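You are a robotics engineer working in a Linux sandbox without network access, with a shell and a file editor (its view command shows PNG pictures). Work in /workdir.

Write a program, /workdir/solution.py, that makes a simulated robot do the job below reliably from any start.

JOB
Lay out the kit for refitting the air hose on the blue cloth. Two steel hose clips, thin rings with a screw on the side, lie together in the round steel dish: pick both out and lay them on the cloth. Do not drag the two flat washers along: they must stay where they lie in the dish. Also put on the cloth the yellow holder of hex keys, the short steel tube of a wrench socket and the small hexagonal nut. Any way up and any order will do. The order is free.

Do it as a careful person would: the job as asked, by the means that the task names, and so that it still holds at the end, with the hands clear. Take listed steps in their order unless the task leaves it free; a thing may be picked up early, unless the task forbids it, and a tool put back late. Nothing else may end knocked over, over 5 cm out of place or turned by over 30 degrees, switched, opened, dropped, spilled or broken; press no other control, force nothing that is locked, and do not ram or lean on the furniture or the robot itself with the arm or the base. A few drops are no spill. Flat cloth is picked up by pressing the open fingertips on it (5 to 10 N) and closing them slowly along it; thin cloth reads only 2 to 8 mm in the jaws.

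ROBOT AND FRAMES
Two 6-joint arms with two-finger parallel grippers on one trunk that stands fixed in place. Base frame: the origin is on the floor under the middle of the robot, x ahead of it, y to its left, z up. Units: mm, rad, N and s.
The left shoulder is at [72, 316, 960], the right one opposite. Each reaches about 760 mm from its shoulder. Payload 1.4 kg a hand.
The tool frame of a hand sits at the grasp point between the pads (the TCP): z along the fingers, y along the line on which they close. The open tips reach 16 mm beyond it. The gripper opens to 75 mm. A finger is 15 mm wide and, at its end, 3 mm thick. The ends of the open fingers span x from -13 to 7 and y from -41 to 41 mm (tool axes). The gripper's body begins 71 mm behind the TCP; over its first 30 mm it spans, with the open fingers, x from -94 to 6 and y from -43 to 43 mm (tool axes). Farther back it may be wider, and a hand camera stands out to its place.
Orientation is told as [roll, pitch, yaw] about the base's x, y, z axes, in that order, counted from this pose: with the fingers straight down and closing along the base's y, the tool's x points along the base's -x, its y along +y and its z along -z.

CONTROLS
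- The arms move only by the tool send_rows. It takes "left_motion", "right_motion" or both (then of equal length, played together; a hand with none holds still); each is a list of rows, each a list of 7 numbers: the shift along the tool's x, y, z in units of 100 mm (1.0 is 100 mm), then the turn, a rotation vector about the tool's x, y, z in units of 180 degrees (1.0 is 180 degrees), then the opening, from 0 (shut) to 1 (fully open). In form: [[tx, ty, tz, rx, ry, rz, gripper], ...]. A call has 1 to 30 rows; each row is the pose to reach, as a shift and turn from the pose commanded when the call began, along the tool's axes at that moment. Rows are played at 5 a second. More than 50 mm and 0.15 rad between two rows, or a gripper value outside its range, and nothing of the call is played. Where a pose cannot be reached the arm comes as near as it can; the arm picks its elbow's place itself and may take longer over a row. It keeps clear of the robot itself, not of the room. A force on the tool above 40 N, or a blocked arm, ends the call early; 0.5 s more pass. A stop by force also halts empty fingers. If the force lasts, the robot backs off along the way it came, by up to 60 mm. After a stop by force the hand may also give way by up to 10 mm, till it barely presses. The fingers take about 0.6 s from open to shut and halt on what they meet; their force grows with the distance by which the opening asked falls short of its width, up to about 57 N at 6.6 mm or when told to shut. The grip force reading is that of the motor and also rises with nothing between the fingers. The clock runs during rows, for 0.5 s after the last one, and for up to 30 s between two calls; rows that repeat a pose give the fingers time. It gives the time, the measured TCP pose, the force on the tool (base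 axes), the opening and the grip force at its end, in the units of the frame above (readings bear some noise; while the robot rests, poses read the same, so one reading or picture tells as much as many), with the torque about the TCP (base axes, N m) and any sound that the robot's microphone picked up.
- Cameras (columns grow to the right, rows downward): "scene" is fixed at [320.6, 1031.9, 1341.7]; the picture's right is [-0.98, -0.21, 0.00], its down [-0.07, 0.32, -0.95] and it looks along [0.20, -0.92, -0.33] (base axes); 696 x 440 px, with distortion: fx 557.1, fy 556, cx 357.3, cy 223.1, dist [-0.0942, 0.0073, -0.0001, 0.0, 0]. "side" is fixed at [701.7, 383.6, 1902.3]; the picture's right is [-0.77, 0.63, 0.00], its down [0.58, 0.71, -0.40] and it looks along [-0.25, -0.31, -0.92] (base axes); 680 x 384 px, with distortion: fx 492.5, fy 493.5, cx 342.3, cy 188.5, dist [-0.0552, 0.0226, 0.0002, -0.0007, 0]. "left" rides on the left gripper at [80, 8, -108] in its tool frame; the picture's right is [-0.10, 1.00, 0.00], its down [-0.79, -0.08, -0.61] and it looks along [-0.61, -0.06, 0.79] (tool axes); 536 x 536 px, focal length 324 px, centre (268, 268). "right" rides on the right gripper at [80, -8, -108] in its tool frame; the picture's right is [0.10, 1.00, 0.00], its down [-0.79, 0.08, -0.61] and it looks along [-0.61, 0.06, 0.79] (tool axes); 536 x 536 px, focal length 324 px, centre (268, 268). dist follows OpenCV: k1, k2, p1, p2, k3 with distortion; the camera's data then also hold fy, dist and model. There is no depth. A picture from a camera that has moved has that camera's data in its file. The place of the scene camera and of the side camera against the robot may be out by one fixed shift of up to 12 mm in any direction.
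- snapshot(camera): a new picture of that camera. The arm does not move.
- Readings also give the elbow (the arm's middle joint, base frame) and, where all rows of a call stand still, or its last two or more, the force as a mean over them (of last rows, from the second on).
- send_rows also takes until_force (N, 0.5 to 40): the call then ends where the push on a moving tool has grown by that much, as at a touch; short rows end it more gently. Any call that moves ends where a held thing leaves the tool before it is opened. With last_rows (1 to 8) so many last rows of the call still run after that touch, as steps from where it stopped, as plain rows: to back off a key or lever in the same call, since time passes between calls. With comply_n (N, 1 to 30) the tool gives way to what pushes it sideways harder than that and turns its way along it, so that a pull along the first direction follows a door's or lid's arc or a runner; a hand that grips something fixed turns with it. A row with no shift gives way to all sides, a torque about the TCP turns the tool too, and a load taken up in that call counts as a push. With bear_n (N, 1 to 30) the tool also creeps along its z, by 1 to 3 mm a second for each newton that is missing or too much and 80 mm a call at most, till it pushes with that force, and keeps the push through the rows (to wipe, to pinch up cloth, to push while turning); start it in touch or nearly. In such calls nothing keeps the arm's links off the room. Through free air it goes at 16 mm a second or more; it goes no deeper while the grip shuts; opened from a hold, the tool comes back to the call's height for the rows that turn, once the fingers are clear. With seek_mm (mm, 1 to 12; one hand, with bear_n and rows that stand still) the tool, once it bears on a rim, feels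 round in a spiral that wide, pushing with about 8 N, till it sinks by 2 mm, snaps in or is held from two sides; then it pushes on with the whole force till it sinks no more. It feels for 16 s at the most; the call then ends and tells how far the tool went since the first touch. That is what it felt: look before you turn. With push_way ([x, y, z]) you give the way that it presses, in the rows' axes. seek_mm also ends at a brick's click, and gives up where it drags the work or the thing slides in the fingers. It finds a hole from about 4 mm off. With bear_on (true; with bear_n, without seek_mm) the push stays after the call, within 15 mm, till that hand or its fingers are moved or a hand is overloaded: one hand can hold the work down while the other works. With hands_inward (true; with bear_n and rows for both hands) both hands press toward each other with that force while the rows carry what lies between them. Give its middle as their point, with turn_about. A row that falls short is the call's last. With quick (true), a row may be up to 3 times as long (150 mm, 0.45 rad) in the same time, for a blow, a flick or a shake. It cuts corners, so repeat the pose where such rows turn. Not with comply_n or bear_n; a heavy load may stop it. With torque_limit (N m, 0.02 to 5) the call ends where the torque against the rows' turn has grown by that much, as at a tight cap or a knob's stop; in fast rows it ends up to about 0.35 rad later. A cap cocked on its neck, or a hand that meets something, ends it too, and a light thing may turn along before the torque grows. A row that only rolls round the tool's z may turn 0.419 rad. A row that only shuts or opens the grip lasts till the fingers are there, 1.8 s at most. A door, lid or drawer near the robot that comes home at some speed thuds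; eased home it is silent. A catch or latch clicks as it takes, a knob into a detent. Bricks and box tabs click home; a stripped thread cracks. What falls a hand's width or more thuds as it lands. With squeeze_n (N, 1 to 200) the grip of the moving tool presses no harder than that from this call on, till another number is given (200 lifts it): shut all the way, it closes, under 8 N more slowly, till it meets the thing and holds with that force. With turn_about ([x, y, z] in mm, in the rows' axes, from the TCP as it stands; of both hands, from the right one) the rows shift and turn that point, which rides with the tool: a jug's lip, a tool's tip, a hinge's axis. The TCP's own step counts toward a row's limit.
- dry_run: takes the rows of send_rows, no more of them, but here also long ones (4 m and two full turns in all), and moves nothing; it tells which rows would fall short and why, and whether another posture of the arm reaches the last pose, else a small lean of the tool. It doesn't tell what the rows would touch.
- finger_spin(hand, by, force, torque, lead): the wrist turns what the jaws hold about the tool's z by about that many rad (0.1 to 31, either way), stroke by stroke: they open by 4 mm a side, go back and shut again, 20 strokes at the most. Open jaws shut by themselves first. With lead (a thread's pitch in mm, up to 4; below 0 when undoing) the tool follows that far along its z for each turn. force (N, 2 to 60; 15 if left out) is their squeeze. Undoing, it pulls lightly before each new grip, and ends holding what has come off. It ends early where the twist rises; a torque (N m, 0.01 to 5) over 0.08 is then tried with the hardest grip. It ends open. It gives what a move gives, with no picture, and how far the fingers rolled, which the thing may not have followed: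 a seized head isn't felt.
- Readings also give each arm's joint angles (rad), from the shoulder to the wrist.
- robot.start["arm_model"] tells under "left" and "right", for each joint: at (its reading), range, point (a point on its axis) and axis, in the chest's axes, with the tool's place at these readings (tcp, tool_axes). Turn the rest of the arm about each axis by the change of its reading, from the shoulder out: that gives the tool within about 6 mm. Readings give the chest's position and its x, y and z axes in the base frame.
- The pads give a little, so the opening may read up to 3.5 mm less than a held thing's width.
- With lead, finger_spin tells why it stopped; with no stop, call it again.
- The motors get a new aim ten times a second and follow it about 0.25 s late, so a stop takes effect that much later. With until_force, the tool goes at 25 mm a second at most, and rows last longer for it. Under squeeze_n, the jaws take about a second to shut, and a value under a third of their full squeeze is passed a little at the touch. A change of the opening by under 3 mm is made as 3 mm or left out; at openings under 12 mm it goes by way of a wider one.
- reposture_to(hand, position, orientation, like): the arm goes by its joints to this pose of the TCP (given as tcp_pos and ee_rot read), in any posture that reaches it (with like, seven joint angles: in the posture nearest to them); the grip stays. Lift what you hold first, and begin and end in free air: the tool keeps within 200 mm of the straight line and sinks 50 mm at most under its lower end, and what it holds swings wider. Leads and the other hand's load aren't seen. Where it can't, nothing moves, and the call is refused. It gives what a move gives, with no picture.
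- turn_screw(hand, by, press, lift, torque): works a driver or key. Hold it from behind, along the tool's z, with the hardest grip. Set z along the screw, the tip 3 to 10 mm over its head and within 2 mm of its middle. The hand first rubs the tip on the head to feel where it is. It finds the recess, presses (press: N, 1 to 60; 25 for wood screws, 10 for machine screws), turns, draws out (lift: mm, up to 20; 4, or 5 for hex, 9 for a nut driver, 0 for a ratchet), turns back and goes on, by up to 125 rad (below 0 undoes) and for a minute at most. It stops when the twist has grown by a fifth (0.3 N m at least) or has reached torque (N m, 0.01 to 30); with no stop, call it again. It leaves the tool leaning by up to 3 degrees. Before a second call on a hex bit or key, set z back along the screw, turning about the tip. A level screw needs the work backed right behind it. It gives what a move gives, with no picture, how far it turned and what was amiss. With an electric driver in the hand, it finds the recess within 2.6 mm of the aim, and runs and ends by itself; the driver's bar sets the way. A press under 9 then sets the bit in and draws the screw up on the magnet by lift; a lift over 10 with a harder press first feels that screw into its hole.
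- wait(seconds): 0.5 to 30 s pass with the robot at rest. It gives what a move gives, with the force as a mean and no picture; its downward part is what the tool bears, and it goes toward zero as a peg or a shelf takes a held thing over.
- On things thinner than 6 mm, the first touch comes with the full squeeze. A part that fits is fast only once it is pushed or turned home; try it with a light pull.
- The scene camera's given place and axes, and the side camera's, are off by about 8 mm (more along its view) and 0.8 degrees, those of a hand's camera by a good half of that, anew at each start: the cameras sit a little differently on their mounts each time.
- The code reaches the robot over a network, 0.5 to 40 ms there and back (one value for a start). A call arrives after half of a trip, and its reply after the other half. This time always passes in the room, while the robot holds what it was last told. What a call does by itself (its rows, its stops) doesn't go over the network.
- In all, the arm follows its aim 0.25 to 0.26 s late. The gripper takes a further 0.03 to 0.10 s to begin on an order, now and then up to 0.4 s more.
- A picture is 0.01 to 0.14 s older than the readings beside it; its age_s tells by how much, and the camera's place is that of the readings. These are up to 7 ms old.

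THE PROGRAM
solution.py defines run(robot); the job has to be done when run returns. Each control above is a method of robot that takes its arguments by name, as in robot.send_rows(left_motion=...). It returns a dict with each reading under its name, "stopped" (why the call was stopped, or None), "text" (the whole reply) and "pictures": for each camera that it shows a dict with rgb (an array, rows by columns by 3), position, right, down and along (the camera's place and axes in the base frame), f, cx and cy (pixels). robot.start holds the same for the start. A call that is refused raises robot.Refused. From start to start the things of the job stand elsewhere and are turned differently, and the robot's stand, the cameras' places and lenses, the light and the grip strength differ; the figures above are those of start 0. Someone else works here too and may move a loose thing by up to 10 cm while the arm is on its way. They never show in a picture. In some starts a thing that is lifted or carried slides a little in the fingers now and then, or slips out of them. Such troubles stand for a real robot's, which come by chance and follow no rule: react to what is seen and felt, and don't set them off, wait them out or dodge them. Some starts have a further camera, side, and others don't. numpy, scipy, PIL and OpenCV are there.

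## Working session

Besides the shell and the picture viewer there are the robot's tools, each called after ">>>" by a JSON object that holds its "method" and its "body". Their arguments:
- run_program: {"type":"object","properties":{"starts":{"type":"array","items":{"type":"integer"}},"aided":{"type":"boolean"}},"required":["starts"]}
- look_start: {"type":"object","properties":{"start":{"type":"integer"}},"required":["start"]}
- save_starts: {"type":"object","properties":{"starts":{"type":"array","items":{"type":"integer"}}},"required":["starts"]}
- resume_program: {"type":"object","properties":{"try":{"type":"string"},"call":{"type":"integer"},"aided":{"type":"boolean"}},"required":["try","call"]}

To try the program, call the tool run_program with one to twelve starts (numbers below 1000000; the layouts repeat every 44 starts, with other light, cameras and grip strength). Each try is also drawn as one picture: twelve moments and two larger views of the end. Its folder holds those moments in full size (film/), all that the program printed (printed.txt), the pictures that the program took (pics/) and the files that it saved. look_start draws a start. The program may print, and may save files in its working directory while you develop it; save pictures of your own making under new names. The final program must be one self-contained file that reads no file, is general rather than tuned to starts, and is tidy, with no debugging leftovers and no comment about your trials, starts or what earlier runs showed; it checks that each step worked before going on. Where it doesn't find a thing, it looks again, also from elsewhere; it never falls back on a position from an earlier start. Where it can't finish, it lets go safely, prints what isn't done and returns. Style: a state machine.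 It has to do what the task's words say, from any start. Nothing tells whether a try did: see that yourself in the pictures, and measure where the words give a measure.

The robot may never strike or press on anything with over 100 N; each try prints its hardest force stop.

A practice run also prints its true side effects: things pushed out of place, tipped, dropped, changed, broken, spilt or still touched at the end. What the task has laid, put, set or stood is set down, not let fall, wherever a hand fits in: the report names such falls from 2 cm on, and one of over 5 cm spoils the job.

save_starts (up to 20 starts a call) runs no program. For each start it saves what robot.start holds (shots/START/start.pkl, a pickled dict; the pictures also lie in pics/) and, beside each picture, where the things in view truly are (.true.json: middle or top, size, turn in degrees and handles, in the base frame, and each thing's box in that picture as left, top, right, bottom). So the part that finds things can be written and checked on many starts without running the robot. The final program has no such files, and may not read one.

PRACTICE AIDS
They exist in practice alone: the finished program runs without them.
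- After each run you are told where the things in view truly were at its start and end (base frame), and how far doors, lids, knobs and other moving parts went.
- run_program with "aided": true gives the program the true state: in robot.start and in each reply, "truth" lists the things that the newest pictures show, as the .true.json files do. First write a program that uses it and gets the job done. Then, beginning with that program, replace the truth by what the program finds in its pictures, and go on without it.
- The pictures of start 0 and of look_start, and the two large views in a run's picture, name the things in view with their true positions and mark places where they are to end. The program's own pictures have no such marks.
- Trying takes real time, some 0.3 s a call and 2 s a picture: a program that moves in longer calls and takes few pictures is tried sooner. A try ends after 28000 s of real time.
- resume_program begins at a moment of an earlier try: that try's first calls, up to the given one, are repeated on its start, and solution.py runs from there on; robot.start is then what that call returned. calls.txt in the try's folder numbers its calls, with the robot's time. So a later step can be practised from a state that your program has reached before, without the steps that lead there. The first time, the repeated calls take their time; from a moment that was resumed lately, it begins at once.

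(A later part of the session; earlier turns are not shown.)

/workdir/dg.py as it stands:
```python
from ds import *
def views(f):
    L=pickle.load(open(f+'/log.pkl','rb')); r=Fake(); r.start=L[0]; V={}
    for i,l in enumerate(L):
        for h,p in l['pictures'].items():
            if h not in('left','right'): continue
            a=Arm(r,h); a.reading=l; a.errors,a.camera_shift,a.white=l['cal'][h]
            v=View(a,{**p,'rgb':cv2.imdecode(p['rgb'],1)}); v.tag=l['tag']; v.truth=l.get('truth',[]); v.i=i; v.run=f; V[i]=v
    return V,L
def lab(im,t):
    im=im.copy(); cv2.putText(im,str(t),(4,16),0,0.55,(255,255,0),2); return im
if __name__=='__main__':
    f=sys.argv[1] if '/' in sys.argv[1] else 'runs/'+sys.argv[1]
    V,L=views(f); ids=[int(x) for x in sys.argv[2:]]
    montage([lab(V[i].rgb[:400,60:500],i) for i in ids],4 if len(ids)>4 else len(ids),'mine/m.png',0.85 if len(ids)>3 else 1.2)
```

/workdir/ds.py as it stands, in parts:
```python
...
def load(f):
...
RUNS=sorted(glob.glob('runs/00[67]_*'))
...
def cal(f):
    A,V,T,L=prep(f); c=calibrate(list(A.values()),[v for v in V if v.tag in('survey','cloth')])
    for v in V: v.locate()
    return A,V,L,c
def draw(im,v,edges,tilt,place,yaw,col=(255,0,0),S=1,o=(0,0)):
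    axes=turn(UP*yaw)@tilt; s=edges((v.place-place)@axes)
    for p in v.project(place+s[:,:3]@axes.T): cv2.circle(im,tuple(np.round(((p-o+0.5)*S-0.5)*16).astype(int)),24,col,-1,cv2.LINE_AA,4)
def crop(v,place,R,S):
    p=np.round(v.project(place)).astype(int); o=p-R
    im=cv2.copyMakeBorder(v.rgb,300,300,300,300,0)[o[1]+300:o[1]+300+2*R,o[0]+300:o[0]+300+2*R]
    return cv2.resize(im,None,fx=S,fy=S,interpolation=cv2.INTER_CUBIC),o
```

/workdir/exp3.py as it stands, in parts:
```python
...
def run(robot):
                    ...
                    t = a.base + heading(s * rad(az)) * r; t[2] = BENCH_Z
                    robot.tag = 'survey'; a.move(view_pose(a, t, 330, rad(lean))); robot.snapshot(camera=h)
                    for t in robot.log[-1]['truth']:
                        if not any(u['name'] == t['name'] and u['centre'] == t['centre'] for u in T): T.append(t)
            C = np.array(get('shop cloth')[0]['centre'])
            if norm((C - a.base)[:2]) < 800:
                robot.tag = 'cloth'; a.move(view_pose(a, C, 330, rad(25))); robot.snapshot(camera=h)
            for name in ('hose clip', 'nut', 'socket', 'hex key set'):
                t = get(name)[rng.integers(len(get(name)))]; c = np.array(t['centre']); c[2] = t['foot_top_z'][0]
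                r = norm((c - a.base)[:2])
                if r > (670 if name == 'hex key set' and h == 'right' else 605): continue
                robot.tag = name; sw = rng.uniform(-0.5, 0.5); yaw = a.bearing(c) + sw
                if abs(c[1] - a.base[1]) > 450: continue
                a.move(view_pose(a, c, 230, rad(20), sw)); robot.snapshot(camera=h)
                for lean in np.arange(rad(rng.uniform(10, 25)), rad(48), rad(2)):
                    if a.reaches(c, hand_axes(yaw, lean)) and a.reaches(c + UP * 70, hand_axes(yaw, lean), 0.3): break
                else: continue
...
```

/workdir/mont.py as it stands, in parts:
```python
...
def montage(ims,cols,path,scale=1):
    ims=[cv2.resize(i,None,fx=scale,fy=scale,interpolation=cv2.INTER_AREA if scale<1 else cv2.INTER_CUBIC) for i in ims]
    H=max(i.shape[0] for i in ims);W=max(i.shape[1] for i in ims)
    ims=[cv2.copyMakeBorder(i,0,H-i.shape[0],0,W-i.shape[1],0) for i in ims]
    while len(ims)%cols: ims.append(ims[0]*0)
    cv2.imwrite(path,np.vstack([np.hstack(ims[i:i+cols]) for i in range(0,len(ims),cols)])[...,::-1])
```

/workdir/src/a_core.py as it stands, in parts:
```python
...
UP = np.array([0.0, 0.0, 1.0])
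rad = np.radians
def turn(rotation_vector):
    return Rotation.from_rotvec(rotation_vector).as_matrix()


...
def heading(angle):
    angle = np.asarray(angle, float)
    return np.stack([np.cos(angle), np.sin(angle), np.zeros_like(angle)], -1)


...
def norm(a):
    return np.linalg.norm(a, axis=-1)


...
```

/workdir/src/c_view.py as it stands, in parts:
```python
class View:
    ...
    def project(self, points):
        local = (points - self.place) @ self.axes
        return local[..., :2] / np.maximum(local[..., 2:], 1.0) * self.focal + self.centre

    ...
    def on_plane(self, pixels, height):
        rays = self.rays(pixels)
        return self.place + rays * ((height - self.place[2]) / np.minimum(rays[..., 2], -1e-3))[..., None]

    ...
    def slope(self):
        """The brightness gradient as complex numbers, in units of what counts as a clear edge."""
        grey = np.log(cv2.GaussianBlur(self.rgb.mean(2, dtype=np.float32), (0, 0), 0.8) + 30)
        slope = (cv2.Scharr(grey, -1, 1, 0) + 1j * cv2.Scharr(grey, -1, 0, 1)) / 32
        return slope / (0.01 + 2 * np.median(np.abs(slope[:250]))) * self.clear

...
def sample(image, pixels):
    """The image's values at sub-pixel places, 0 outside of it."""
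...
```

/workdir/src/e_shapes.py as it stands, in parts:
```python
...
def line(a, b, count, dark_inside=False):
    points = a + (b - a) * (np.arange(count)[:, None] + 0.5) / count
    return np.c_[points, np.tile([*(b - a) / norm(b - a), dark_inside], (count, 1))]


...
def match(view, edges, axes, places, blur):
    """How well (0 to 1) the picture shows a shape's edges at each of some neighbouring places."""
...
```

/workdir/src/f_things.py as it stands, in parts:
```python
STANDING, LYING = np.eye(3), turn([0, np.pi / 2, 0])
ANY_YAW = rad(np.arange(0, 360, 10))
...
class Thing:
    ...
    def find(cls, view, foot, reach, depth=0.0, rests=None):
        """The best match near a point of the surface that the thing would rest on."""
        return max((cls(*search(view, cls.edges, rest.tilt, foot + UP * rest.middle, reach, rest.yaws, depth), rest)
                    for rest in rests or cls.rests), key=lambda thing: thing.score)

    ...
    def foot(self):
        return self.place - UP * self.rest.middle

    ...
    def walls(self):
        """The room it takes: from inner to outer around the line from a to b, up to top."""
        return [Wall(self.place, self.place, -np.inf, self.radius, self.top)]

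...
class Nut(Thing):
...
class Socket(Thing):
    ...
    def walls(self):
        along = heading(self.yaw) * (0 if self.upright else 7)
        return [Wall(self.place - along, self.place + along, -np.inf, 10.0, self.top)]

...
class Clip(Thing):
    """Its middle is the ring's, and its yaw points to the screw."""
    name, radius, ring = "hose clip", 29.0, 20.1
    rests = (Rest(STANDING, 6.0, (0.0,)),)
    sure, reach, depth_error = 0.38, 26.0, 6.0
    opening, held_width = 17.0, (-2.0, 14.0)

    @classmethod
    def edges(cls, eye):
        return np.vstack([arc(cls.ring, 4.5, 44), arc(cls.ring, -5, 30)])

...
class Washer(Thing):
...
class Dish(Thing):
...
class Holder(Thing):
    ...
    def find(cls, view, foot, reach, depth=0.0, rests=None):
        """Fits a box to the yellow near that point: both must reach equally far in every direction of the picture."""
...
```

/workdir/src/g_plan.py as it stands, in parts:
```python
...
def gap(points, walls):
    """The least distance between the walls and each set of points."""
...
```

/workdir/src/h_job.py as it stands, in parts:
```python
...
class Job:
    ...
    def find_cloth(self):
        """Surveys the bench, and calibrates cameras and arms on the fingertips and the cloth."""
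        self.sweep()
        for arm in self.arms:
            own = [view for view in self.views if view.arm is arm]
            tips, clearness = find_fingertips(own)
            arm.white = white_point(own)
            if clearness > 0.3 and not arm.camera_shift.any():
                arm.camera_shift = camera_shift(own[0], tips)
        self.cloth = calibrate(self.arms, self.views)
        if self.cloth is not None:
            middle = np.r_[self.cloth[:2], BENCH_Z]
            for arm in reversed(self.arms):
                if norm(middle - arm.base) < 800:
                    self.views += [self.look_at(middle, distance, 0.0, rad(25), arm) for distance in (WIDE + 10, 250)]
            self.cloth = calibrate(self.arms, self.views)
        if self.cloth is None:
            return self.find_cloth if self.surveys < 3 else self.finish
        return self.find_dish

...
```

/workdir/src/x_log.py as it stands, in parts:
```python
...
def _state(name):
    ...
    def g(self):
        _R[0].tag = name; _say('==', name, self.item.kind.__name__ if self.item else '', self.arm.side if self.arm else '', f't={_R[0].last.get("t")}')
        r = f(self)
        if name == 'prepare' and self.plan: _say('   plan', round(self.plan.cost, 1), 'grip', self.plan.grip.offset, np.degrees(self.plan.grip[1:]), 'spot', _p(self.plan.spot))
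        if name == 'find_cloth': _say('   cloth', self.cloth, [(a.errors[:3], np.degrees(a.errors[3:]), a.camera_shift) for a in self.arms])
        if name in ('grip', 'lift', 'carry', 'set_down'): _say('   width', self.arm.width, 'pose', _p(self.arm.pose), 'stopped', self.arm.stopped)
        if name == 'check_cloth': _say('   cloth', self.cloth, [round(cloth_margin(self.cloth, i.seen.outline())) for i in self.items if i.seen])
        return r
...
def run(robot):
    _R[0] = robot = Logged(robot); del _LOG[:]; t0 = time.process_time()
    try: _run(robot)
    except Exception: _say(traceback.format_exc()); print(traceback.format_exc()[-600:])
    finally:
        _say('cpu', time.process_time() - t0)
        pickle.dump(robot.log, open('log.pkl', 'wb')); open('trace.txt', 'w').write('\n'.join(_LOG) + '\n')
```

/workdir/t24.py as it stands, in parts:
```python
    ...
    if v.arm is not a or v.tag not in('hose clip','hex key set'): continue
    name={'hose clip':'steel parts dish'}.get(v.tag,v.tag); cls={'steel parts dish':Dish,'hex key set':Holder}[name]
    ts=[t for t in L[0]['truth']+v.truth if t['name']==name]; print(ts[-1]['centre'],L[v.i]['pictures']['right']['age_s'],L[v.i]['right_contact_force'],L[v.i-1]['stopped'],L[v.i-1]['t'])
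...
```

```bash
cd /workdir && cat > t28.py <<'E'
from dg import *
ims=[]
for f,i,c in (('runs/010_start0',46,[549.4,304.2,880.7]),('runs/010_start2',103,[547.3,-5.2,886.6]),('runs/010_start0',252,[550,304,881]),('runs/010_start2',311,[547.3,-5.2,886.6])):
    V,L=views(f); v=V[i]; d=Dish.find(v,np.array(c,float),4,3); print(d.score,d.foot)
    R=140 if i in(46,103) else 210; S=700/(2*R)
    im,o=crop(v,d.place+UP*8,R,S); draw(im,v,Dish.edges,STANDING,d.place,0,S=S,o=o); ims.append(im)
    sight=(d.place-v.place)/norm(d.place-v.place)
    print([ (k,round(Dish.find(v,d.foot+sight*k,3,0).score,2)) for k in range(-16,17,2)])
montage(ims,2,'mine/m.png')
E
python3 t28.py
```

```text
0.6389050325558826 [549.8 304.7 880.2]
[(-16, np.float64(0.43)), (-14, np.float64(0.44)), (-12, np.float64(0.48)), (-10, np.float64(0.5)), (-8, np.float64(0.51)), (-6, np.float64(0.55)), (-4, np.float64(0.61)), (-2, np.float64(0.62)), (0, np.float64(0.64)), (2, np.float64(0.64)), (4, np.float64(0.63)), (6, np.float64(0.6)), (8, np.float64(0.66)), (10, np.float64(0.64)), (12, np.float64(0.58)), (14, np.float64(0.54)), (16, np.float64(0.53))]
0.7040639918402855 [547.3  -5.2 886.6]
[(-16, np.float64(0.4)), (-14, np.float64(0.4)), (-12, np.float64(0.44)), (-10, np.float64(0.49)), (-8, np.float64(0.54)), (-6, np.float64(0.57)), (-4, np.float64(0.6)), (-2, np.float64(0.66)), (0, np.float64(0.7)), (2, np.float64(0.67)), (4, np.float64(0.67)), (6, np.float64(0.62)), (8, np.float64(0.65)), (10, np.float64(0.62)), (12, np.float64(0.61)), (14, np.float64(0.6)), (16, np.float64(0.58))]
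0.6778549583647011 [551.7 306.6 880.8]
[(-16, np.float64(0.27)), (-14, np.float64(0.33)), (-12, np.float64(0.38)), (-10, np.float64(0.42)), (-8, np.float64(0.47)), (-6, np.float64(0.56)), (-4, np.float64(0.6)), (-2, np.float64(0.63)), (0, np.float64(0.68)), (2, np.float64(0.65)), (4, np.float64(0.58)), (6, np.float64(0.56)), (8, np.float64(0.49)), (10, np.float64(0.47)), (12, np.float64(0.45)), (14, np.float64(0.4)), (16, np.float64(0.38))]
0.6334558040792522 [547.8  -4.8 886. ]
[(-16, np.float64(0.25)), (-14, np.float64(0.28)), (-12, np.float64(0.36)), (-10, np.float64(0.4)), (-8, np.float64(0.48)), (-6, np.float64(0.48)), (-4, np.float64(0.52)), (-2, np.float64(0.58)), (0, np.float64(0.63)), (2, np.float64(0.59)), (4, np.float64(0.56)), (6, np.float64(0.59)), (8, np.float64(0.58)), (10, np.float64(0.54)), (12, np.float64(0.56)), (14, np.float64(0.52)), (16, np.float64(0.42))]
```

View /workdir/mine/m.png

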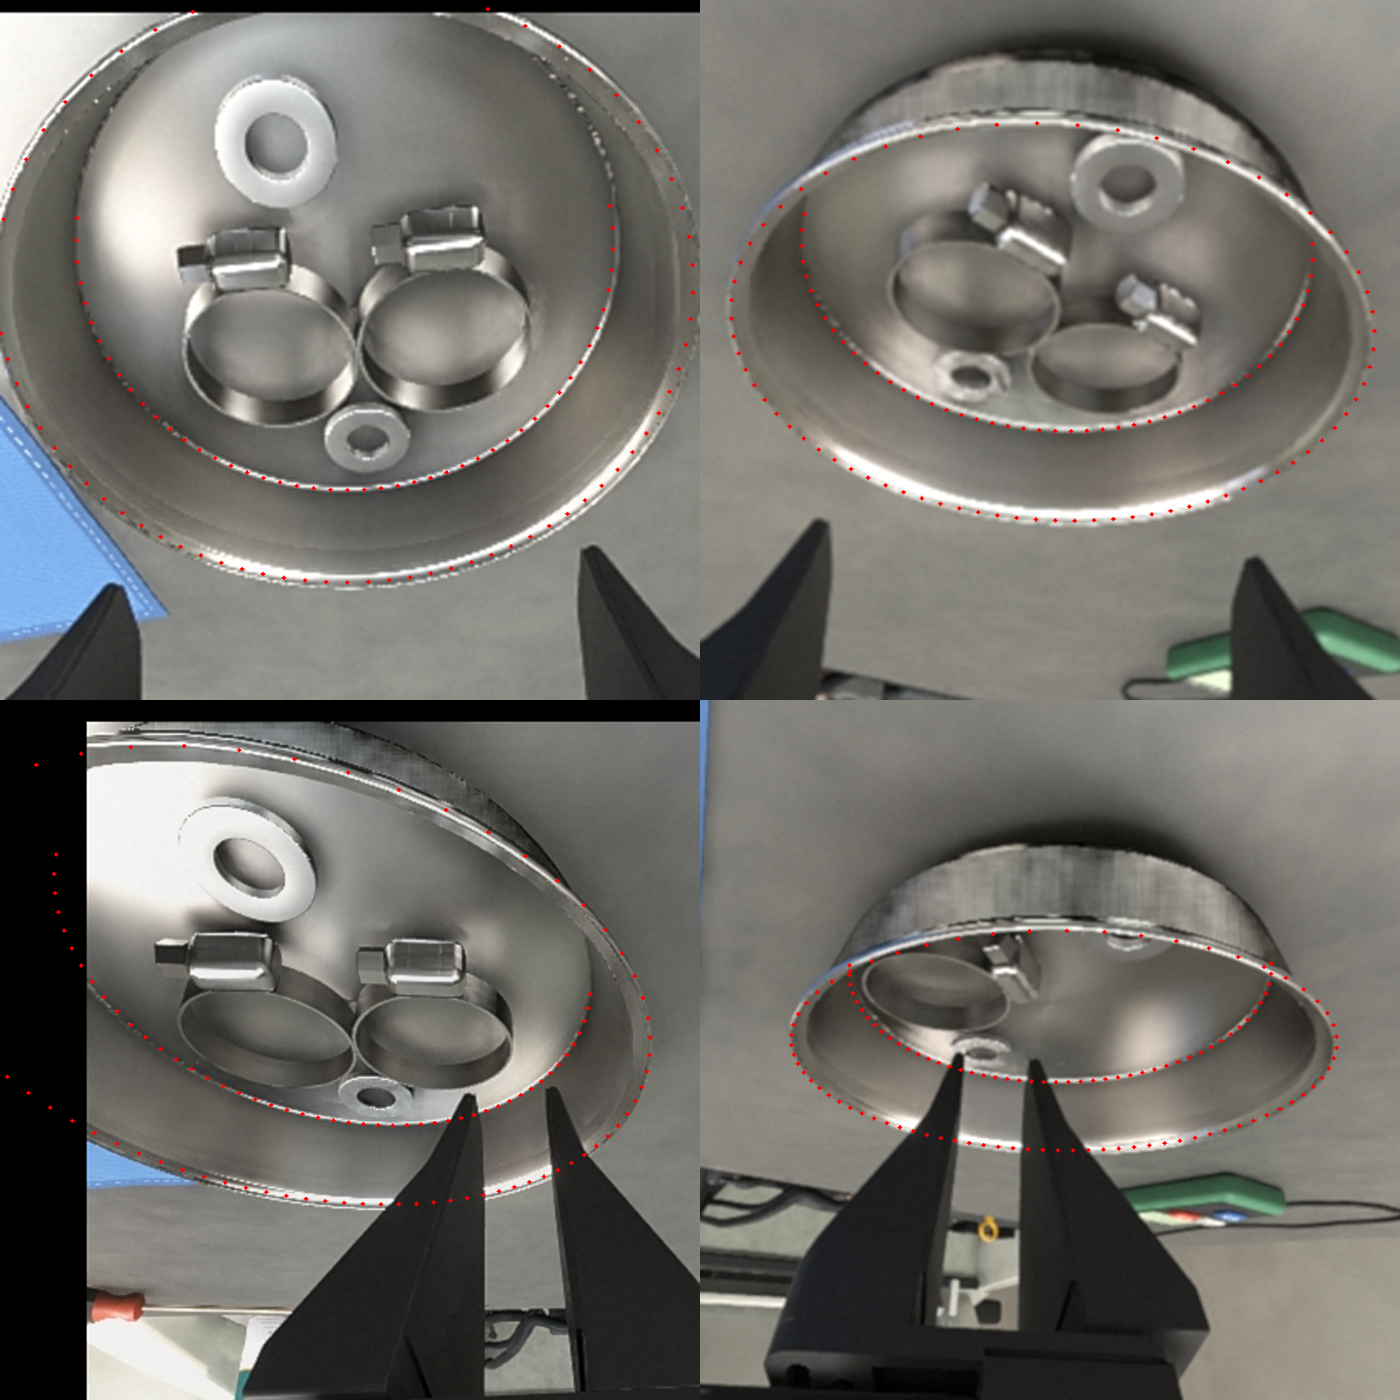

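```bash
cd /workdir && cat > t29.py <<'E'
from dg import *
S=[]
def add(v):
    T=[t for t in v.truth if t['name']=='hose clip']; D=[t for t in v.truth if t['name']=='steel parts dish']
    for t in T:
        c=np.array(t['centre'],float); yaw=rad(t['yaw']-90); ring=c-heading(yaw)*4; ring[2]=t['foot_top_z'][0]
        if not 170<norm(ring-v.place)<330 or ring[2]>900: continue
        p=v.project(ring)
        if not(40<p[0]<500 and 35<p[1]<215): continue
        d=None
        if ring[2]>890:
            if not D: continue
            dc=np.r_[D[0]['centre'][:2],880.]; d=Dish.find(v,dc,24,14); ring=ring+d.foot-dc
            if d.score<.45: continue
        k=Clip.find(v,ring,8 if d else 16,3)
        if k.score>.4: S.append((v,k,yaw,d))
for f in RUNS:
    A,V,L,c=cal(f)
    for v in V:
        if v.tag=='hose clip': add(v)
for f in sorted(glob.glob('runs/010_*')):
    V,L=views(f); last=None
    for v in V.values():
        if v.tag in('search','prepare','find_dish','check_cloth') and (last is None or norm(last-v.place)>8): add(v); last=v.place
print(len(S))
for v,*_ in S: v.arm.robot=None; v.blurred={}; [v.__dict__.pop(k,None) for k in('slope','hues','busy','spots')]
pickle.dump(S,open('mine/screws.pkl','wb'))
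E
python3 t29.py; cat > t30.py <<'E'
from dg import *
S=pickle.load(open('mine/screws.pkl','rb'))
P=lambda *a:np.array(a,float)
def A(eye):
    section = ((23, 6), (26, 5.5), (28, 3), (28.3, -1), (28, -5.3)) if eye[0] > 0 else ((21, 6), (24, 6), (27, 5))
    return np.vstack([line(P(x, -7.0, z), P(x, 7.0, z), 5) for x, z in section])
def E(eye): return np.vstack([line(P(22, y, 5), P(27, y, 5), 4) for y in (-8, 8)])
def E2(eye): return np.vstack([line(P(22, y, 5), P(27, y, 5), 4) for y in (-7.5, 7.5,13)]+[line(P(28,y,-4),P(28,y,4),4) for y in (-7.5,7.5,13) if eye[0]>0])
def m(v,k,e,y,b=1.3): return match(v,e,turn(UP*y),k.place[None],b)[0]
box=np.array([[x,y,z] for x in(23,25.5,28) for y in range(-6,13,3) for z in(-2,1.5,5)],float)
def energy(v,k,y,c):
    s=np.abs(v.slope).astype(np.float32); return sample(s/(s+c),v.project(k.place+box@turn(UP*y).T)).mean()
def corner(v):
    if not hasattr(v,'cn'):
        s=v.slope/np.sqrt(np.abs(v.slope)+1); sg=3*220/norm(v.place-v.tip+UP*80)
        t=cv2.GaussianBlur((np.abs(s)**2).astype(np.float32),(0,0),3); q=cv2.GaussianBlur((s**2).astype(np.complex64).view(np.float32).reshape(*s.shape,2),(0,0),3)
        v.cn=np.sqrt(np.maximum(t-norm(q),0)).astype(np.float32)
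    return v.cn
R={}
for v,k,yaw,d in S:
    F={'cur':[m(v,k,Clip.screw_edges,y) for y in ANY_YAW],'A':[m(v,k,A,y) for y in ANY_YAW],'E':[m(v,k,E,y) for y in ANY_YAW],'E2':[m(v,k,E2,y) for y in ANY_YAW],'en':[energy(v,k,y,6) for y in ANY_YAW],
       'cn':[sample(corner(v),v.project(k.place+box@turn(UP*y).T)).mean() for y in ANY_YAW]}
    F={n:np.array(x) for n,x in F.items()}
    F['A+E2']=F['A']+F['E2']; F['A+cn']=F['A']+F['cn']; F['A+E2+cn']=F['A']+F['E2']+F['cn']; F['A+E2+2en']=F['A']+F['E2']+2*F['en']
    err=np.degrees(np.abs((ANY_YAW-yaw+np.pi)%(2*np.pi)-np.pi))
    for n,x in F.items(): R.setdefault(n,[]).append((err[x.argmax()],(x[err<25].max()-x[err>40].max())/x.std()))
for n,r in R.items():
    r=np.array(r); print(n,'wrong',(r[:,0]>25).sum(),'of',len(r),'med err',np.median(r[:,0]),'margin pct',np.percentile(r[:,1],[0,5,20,50]).round(2),sorted(r[r[:,0]>25,0].round()))
E
python3 t30.py
```

```text
110
cur wrong 16 of 110 med err 0.0 margin pct [-1.5 -0.7  0.2  0.8] [np.float64(50.0), np.float64(54.0), np.float64(59.0), np.float64(90.0), np.float64(90.0), np.float64(90.0), np.float64(90.0), np.float64(100.0), np.float64(100.0), np.float64(110.0), np.float64(110.0), np.float64(120.0), np.float64(140.0), np.float64(140.0), np.float64(150.0), np.float64(160.0)]
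A wrong 63 of 110 med err 90.0 margin pct [-2.2 -1.5 -0.8 -0.2] [np.float64(50.0), np.float64(53.0), np.float64(60.0), np.float64(79.0), np.float64(90.0), np.float64(90.0), np.float64(90.0), np.float64(90.0), np.float64(90.0), np.float64(90.0), np.float64(90.0), np.float64(90.0), np.float64(90.0), np.float64(90.0), np.float64(90.0), np.float64(90.0), np.float64(100.0), np.float64(100.0), np.float64(100.0), np.float64(100.0), np.float64(100.0), np.float64(101.0), np.float64(101.0), np.float64(101.0), np.float64(106.0), np.float64(107.0), np.float64(111.0), np.float64(120.0), np.float64(120.0), np.float64(120.0), np.float64(120.0), np.float64(120.0), np.float64(128.0), np.float64(130.0), np.float64(130.0), np.float64(130.0), np.float64(140.0), np.float64(140.0), np.float64(140.0), np.float64(140.0), np.float64(140.0), np.float64(140.0), np.float64(140.0), np.float64(140.0), np.float64(140.0), np.float64(140.0), np.float64(140.0), np.float64(140.0), np.float64(140.0), np.float64(140.0), np.float64(140.0), np.float64(140.0), np.float64(140.0), np.float64(149.0), np.float64(150.0), np.float64(150.0), np.float64(150.0), np.float64(150.0), np.float64(150.0), np.float64(150.0), np.float64(150.0), np.float64(150.0), np.float64(150.0)]
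E wrong 76 of 110 med err 39.99999999999996 margin pct [-2.2 -1.8 -1.1 -0.3] [np.float64(30.0), np.float64(30.0), np.float64(31.0), np.float64(34.0), np.float64(34.0), np.float64(34.0), np.float64(36.0), np.float64(37.0), np.float64(40.0), np.float64(40.0), np.float64(40.0), np.float64(40.0), np.float64(40.0), np.float64(40.0), np.float64(40.0), np.float64(40.0), np.float64(40.0), np.float64(40.0), np.float64(40.0), np.float64(40.0), np.float64(40.0), np.float64(40.0), np.float64(40.0), np.float64(40.0), np.float64(46.0), np.float64(47.0), np.float64(50.0), np.float64(50.0), np.float64(50.0), np.float64(50.0), np.float64(50.0), np.float64(50.0), np.float64(50.0), np.float64(56.0), np.float64(60.0), np.float64(70.0), np.float64(84.0), np.float64(84.0), np.float64(100.0), np.float64(100.0), np.float64(100.0), np.float64(100.0), np.float64(100.0), np.float64(110.0), np.float64(110.0), np.float64(110.0), np.float64(110.0), np.float64(110.0), np.float64(110.0), np.float64(110.0), np.float64(110.0), np.float64(110.0), np.float64(110.0), np.float64(110.0), np.float64(110.0), np.float64(120.0), np.float64(120.0), np.float64(120.0), np.float64(120.0), np.float64(120.0), np.float64(120.0), np.float64(120.0), np.float64(120.0), np.float64(120.0), np.float64(120.0), np.float64(120.0), np.float64(130.0), np.float64(130.0), np.float64(130.0), np.float64(140.0), np.float64(160.0), np.float64(160.0), np.float64(180.0), np.float64(180.0), np.float64(180.0), np.float64(180.0)]
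E2 wrong 97 of 110 med err 99.99999999999999 margin pct [-3.1 -2.6 -2.  -1.2] [np.float64(34.0), np.float64(34.0), np.float64(36.0), np.float64(40.0), np.float64(43.0), np.float64(43.0), np.float64(44.0), np.float64(44.0), np.float64(44.0), np.float64(50.0), np.float64(50.0), np.float64(50.0), np.float64(50.0), np.float64(60.0), np.float64(60.0), np.float64(60.0), np.float64(60.0), np.float64(60.0), np.float64(60.0), np.float64(60.0), np.float64(60.0), np.float64(60.0), np.float64(60.0), np.float64(70.0), np.float64(70.0), np.float64(70.0), np.float64(74.0), np.float64(76.0), np.float64(77.0), np.float64(80.0), np.float64(80.0), np.float64(84.0), np.float64(97.0), np.float64(100.0), np.float64(100.0), np.float64(100.0), np.float64(100.0), np.float64(100.0), np.float64(100.0), np.float64(100.0), np.float64(100.0), np.float64(100.0), np.float64(100.0), np.float64(110.0), np.float64(110.0), np.float64(110.0), np.float64(110.0), np.float64(110.0), np.float64(110.0), np.float64(110.0), np.float64(110.0), np.float64(110.0), np.float64(110.0), np.float64(110.0), np.float64(110.0), np.float64(110.0), np.float64(110.0), np.float64(110.0), np.float64(110.0), np.float64(110.0), np.float64(110.0), np.float64(110.0), np.float64(110.0), np.float64(110.0), np.float64(110.0), np.float64(120.0), np.float64(120.0), np.float64(130.0), np.float64(130.0), np.float64(130.0), np.float64(130.0), np.float64(130.0), np.float64(130.0), np.float64(130.0), np.float64(130.0), np.float64(140.0), np.float64(140.0), np.float64(140.0), np.float64(140.0), np.float64(150.0), np.float64(160.0), np.float64(170.0), np.float64(170.0), np.float64(170.0), np.float64(170.0), np.float64(170.0), np.float64(170.0), np.float64(170.0), np.float64(170.0), np.float64(180.0), np.float64(180.0), np.float64(180.0), np.float64(180.0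), np.float64(180.0), np.float64(180.0), np.float64(180.0), np.float64(180.0)]
en wrong 20 of 110 med err 9.99999999999999 margin pct [-0.8 -0.4  0.1  0.5] [np.float64(40.0), np.float64(49.0), np.float64(90.0), np.float64(90.0), np.float64(120.0), np.float64(120.0), np.float64(130.0), np.float64(130.0), np.float64(130.0), np.float64(130.0), np.float64(130.0), np.float64(140.0), np.float64(140.0), np.float64(140.0), np.float64(140.0), np.float64(140.0), np.float64(140.0), np.float64(140.0), np.float64(140.0), np.float64(150.0)]
cn wrong 42 of 110 med err 16.00000000000002 margin pct [-0.5 -0.2  0.   0.3] [np.float64(26.0), np.float64(26.0), np.float64(26.0), np.float64(26.0), np.float64(27.0), np.float64(27.0), np.float64(27.0), np.float64(27.0), np.float64(29.0), np.float64(30.0), np.float64(30.0), np.float64(30.0), np.float64(30.0), np.float64(30.0), np.float64(30.0), np.float64(30.0), np.float64(30.0), np.float64(30.0), np.float64(30.0), np.float64(30.0), np.float64(30.0), np.float64(30.0), np.float64(32.0), np.float64(40.0), np.float64(40.0), np.float64(40.0), np.float64(40.0), np.float64(50.0), np.float64(80.0), np.float64(80.0), np.float64(80.0), np.float64(80.0), np.float64(90.0), np.float64(90.0), np.float64(120.0), np.float64(120.0), np.float64(120.0), np.float64(140.0), np.float64(140.0), np.float64(140.0), np.float64(140.0), np.float64(140.0)]
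A+E2 wrong 45 of 110 med err 3.9999999999999547 margin pct [-2.2 -1.2 -0.6  0.1] [np.float64(43.0), np.float64(44.0), np.float64(44.0), np.float64(54.0), np.float64(56.0), np.float64(56.0), np.float64(89.0), np.float64(90.0), np.float64(90.0), np.float64(90.0), np.float64(90.0), np.float64(100.0), np.float64(100.0), np.float64(100.0), np.float64(100.0), np.float64(100.0), np.float64(106.0), np.float64(110.0), np.float64(110.0), np.float64(110.0), np.float64(130.0), np.float64(130.0), np.float64(130.0), np.float64(140.0), np.float64(140.0), np.float64(140.0), np.float64(140.0), np.float64(140.0), np.float64(140.0), np.float64(140.0), np.float64(140.0), np.float64(140.0), np.float64(140.0), np.float64(140.0), np.float64(140.0), np.float64(140.0), np.float64(140.0), np.float64(140.0), np.float64(150.0), np.float64(150.0), np.float64(150.0), np.float64(150.0), np.float64(160.0), np.float64(170.0), np.float64(180.0)]
A+cn wrong 22 of 110 med err 0.0 margin pct [-2.  -0.4  0.   0.5] [np.float64(39.0), np.float64(40.0), np.float64(90.0), np.float64(90.0), np.float64(90.0), np.float64(140.0), np.float64(140.0), np.float64(140.0), np.float64(140.0), np.float64(140.0), np.float64(140.0), np.float64(140.0), np.float64(140.0), np.float64(140.0), np.float64(140.0), np.float64(140.0), np.float64(140.0), np.float64(140.0), np.float64(140.0), np.float64(150.0), np.float64(150.0), np.float64(160.0)]
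A+E2+cn wrong 21 of 110 med err 0.0 margin pct [-1.6 -0.5  0.1  0.5] [np.float64(30.0), np.float64(89.0), np.float64(100.0), np.float64(130.0), np.float64(130.0), np.float64(130.0), np.float64(140.0), np.float64(140.0), np.float64(140.0), np.float64(140.0), np.float64(140.0), np.float64(140.0), np.float64(140.0), np.float64(140.0), np.float64(140.0), np.float64(140.0), np.float64(140.0), np.float64(140.0), np.float64(150.0), np.float64(150.0), np.float64(150.0)]
A+E2+2en wrong 31 of 110 med err 0.0 margin pct [-1.9 -0.7 -0.2  0.4] [np.float64(89.0), np.float64(100.0), np.float64(100.0), np.float64(100.0), np.float64(110.0), np.float64(130.0), np.float64(130.0), np.float64(130.0), np.float64(130.0), np.float64(130.0), np.float64(140.0), np.float64(140.0), np.float64(140.0), np.float64(140.0), np.float64(140.0), np.float64(140.0), np.float64(140.0), np.float64(140.0), np.float64(140.0), np.float64(140.0), np.float64(140.0), np.float64(140.0), np.float64(140.0), np.float64(140.0), np.float64(140.0), np.float64(140.0), np.float64(140.0), np.float64(140.0), np.float64(150.0), np.float64(150.0), np.float64(170.0)]
```

```bash
cd /workdir && cat > t31.py <<'E'
from dg import *
S=pickle.load(open('mine/screws.pkl','rb'))
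def m(v,k,e,y,b=1.3): return match(v,e,turn(UP*y),k.place[None],b)[0]
box=np.array([[x,y,z] for x in(23,25.5,28) for y in range(-6,13,3) for z in(-2,1.5,5)],float)
box2=np.array([[x,y,z] for x in(24,26,28) for y in range(-8,11,3) for z in(-2,1.5,5)],float)
R={}
for v,k,yaw,d in S:
    W=[]
    if d:
        dc=[t for t in v.truth if t['name']=='steel parts dish'][0]['centre']; sh=d.place-dc; W=d.walls()[:1]
        for t in v.truth:
            c=np.array(t['centre'])+sh
            if t['name']=='washer': W+=Washer(1,c,0,Washer.rests[0]).walls()
            if t['name']=='hose clip':
                c=c-heading(rad(t['yaw']-90))*4
                if norm(c-k.place)>20: W+=Clip(1,c,0,Clip.rests[0]).walls()[:1]
    s=np.abs(v.slope).astype(np.float32)
    F={'cur':np.array([m(v,k,Clip.screw_edges,y) for y in ANY_YAW])}
    ex=np.array([gap(k.foot+heading(y+np.array([-.2,0,.2]))*25+UP,W)<0 for y in ANY_YAW])
    for bn,b in(('1',box),('2',box2)):
      P=np.array([k.place+b@turn(UP*y).T for y in ANY_YAW]); px=v.project(P)
      conf=gap(np.stack([v.on_plane(px,k.foot[2]+h) for h in(0.5,2.5,5,8)],-2),W)<1.5
      for c in(4,10):
        e=sample(s/(s+c),px); F[f'en{bn}_{c}']=e.mean(1)
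        F[f'enm{bn}_{c}']=np.where(conf,np.minimum(e,np.median(e)),e).mean(1)
    for n in list(F):
        if n!='cur': F['cur+2'+n]=F['cur']+2*F[n]
    err=np.degrees(np.abs((ANY_YAW-yaw+np.pi)%(2*np.pi)-np.pi))
    for n,x in F.items():
        sd=x.std(); x=x-ex*10; R.setdefault(n,[]).append((err[x.argmax()],(x[err<25].max()-x[err>40].max())/sd))
for n,r in R.items():
    r=np.array(r); print(n,'wrong',(r[:,0]>25).sum(),'of',len(r),'mean err',r[r[:,0]<=25,0].mean().round(1),'margin pct',np.percentile(r[:,1],[0,5,20,50]).round(2),np.sort(r[r[:,0]>25,0]).astype(int)[:8])
E
python3 t31.py
```

```text
cur wrong 15 of 110 mean err 1.3 margin pct [-1.5 -0.7  0.3  0.9] [50 54 58 59 90 90 90 99]
en1_4 wrong 18 of 110 mean err 6.3 margin pct [-0.9 -0.3  0.1  0.5] [ 40  49  90 130 130 130 130 130]
enm1_4 wrong 3 of 110 mean err 6.5 margin pct [-0.9  0.6  1.1  1.6] [40 49 90]
en1_10 wrong 16 of 110 mean err 6.6 margin pct [-0.8 -0.4  0.1  0.6] [ 40  49  80 130 130 130 130 140]
enm1_10 wrong 3 of 110 mean err 6.8 margin pct [-0.7  0.6  1.3  1.9] [40 49 80]
en2_4 wrong 8 of 110 mean err 3.4 margin pct [-1.5 -0.1  0.2  0.6] [ 27  49  50  90 130 130 150 150]
enm2_4 wrong 4 of 110 mean err 3.3 margin pct [-1.5  0.7  1.3  1.7] [27 40 49 90]
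en2_10 wrong 6 of 110 mean err 3.6 margin pct [-1.5 -0.1  0.3  0.7] [ 49  50  90 130 150 150]
enm2_10 wrong 3 of 110 mean err 3.5 margin pct [-1.5  0.9  1.5  2. ] [40 49 90]
cur+2en1_4 wrong 10 of 110 mean err 1.1 margin pct [-1.7 -0.2  0.2  0.9] [ 40  58  90 120 120 130 140 140]
cur+2enm1_4 wrong 3 of 110 mean err 1.0 margin pct [-1.7  0.3  1.2  1.8] [40 58 90]
cur+2en1_10 wrong 11 of 110 mean err 1.1 margin pct [-1.9 -0.2  0.3  1. ] [ 40  58  90 109 109 120 140 140]
cur+2enm1_10 wrong 3 of 110 mean err 1.0 margin pct [-1.8  0.3  1.2  1.8] [40 58 90]
cur+2en2_4 wrong 7 of 110 mean err 1.2 margin pct [-2.1 -0.   0.4  0.8] [ 50  58  62  90 109 109 140]
cur+2enm2_4 wrong 4 of 110 mean err 1.2 margin pct [-2.1  0.6  1.4  2. ] [50 58 62 90]
cur+2en2_10 wrong 7 of 110 mean err 1.3 margin pct [-2.2 -0.1  0.5  1. ] [ 50  58  90 109 109 120 140]
cur+2enm2_10 wrong 3 of 110 mean err 1.2 margin pct [-2.2  0.4  1.4  2. ] [50 58 90]
```

```bash
cd /workdir && cat >> t31.py <<'E'
r=np.array(R['enm2_10']); ims=[]
for j in np.argsort(r[:,1])[:8]:
    v,k,yaw,d=S[j]; im,o=crop(v,k.place,75,2.4); draw(im,v,Clip.edges,STANDING,k.place,0,S=2.4,o=o); ims.append(lab(im,f'{v.run[5:]} {v.i} e{r[j,0]:.0f} y{np.degrees(yaw):.0f}'))
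montage(ims,4,'mine/m.png')
E
python3 t31.py >/dev/null
```

```text
(no output)
```

View /workdir/mine/m.png

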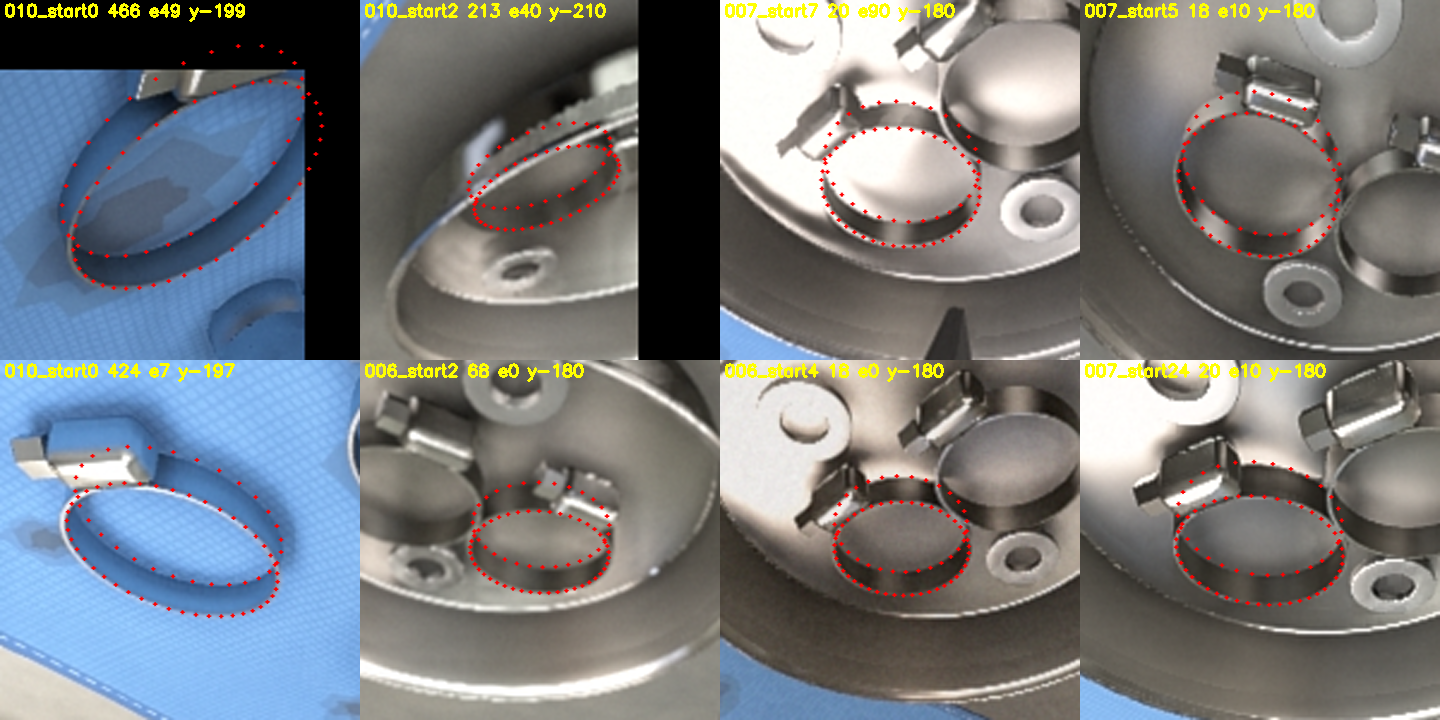

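```bash
cd /workdir && cat > t32.py <<'E'
from dg import *
V,L=views('runs/010_start2'); ims=[]
for i in (471,485,468):
    v=V[i]; f=v.on_plane(np.array([272.,167.]),884)-UP*4 if i!=468 else np.array([418,113,880.])
    n=Nut.find(v,f,14,14,Nut.rests[:1]); print(i,n.score,n.foot,np.degrees(n.yaw),norm(n.place-v.place),np.median(np.abs(v.slope[:250])))
    for reach,depth in((6,0),(6,8),(12,16)):
        k=Nut.find(v,f,reach,depth,Nut.rests[:1]); print('   ',reach,depth,round(k.score,2),k.foot)
    im,o=crop(v,n.place,30,8); ims.append(im.copy()); draw(im,v,Nut.edges,STANDING,n.place,n.yaw,S=8,o=o); ims.append(im)
montage(ims[0::2]+ims[1::2],3,'mine/m.png',0.8)
E
python3 t32.py
```

```text
471 0.5640383433130618 [416.2 112.  892.8] 24.999999999999996 201.06404880493668 0.21735659
    6 0 0.44 [440.8 124.9 880. ]
    6 8 0.47 [455.  132.5 871.4]
    12 16 0.56 [413.7 110.5 894.4]
485 0.5661292539925663 [413.7 110.4 894. ] 22.5 196.3065669859516 0.21434116
    6 0 0.42 [439.9 123.  880. ]
    6 8 0.51 [424.3 116.  887.9]
    12 16 0.56 [409.8 108.6 896.1]
468 0.6445788721676136 [416.6 114.5 882.6] 22.5 215.9654892960188 0.23742993
    6 0 0.64 [418.3 113.3 880. ]
    6 8 0.64 [415.3 115.  884.6]
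    12 16 0.64 [415.3 115.  884.6]
```

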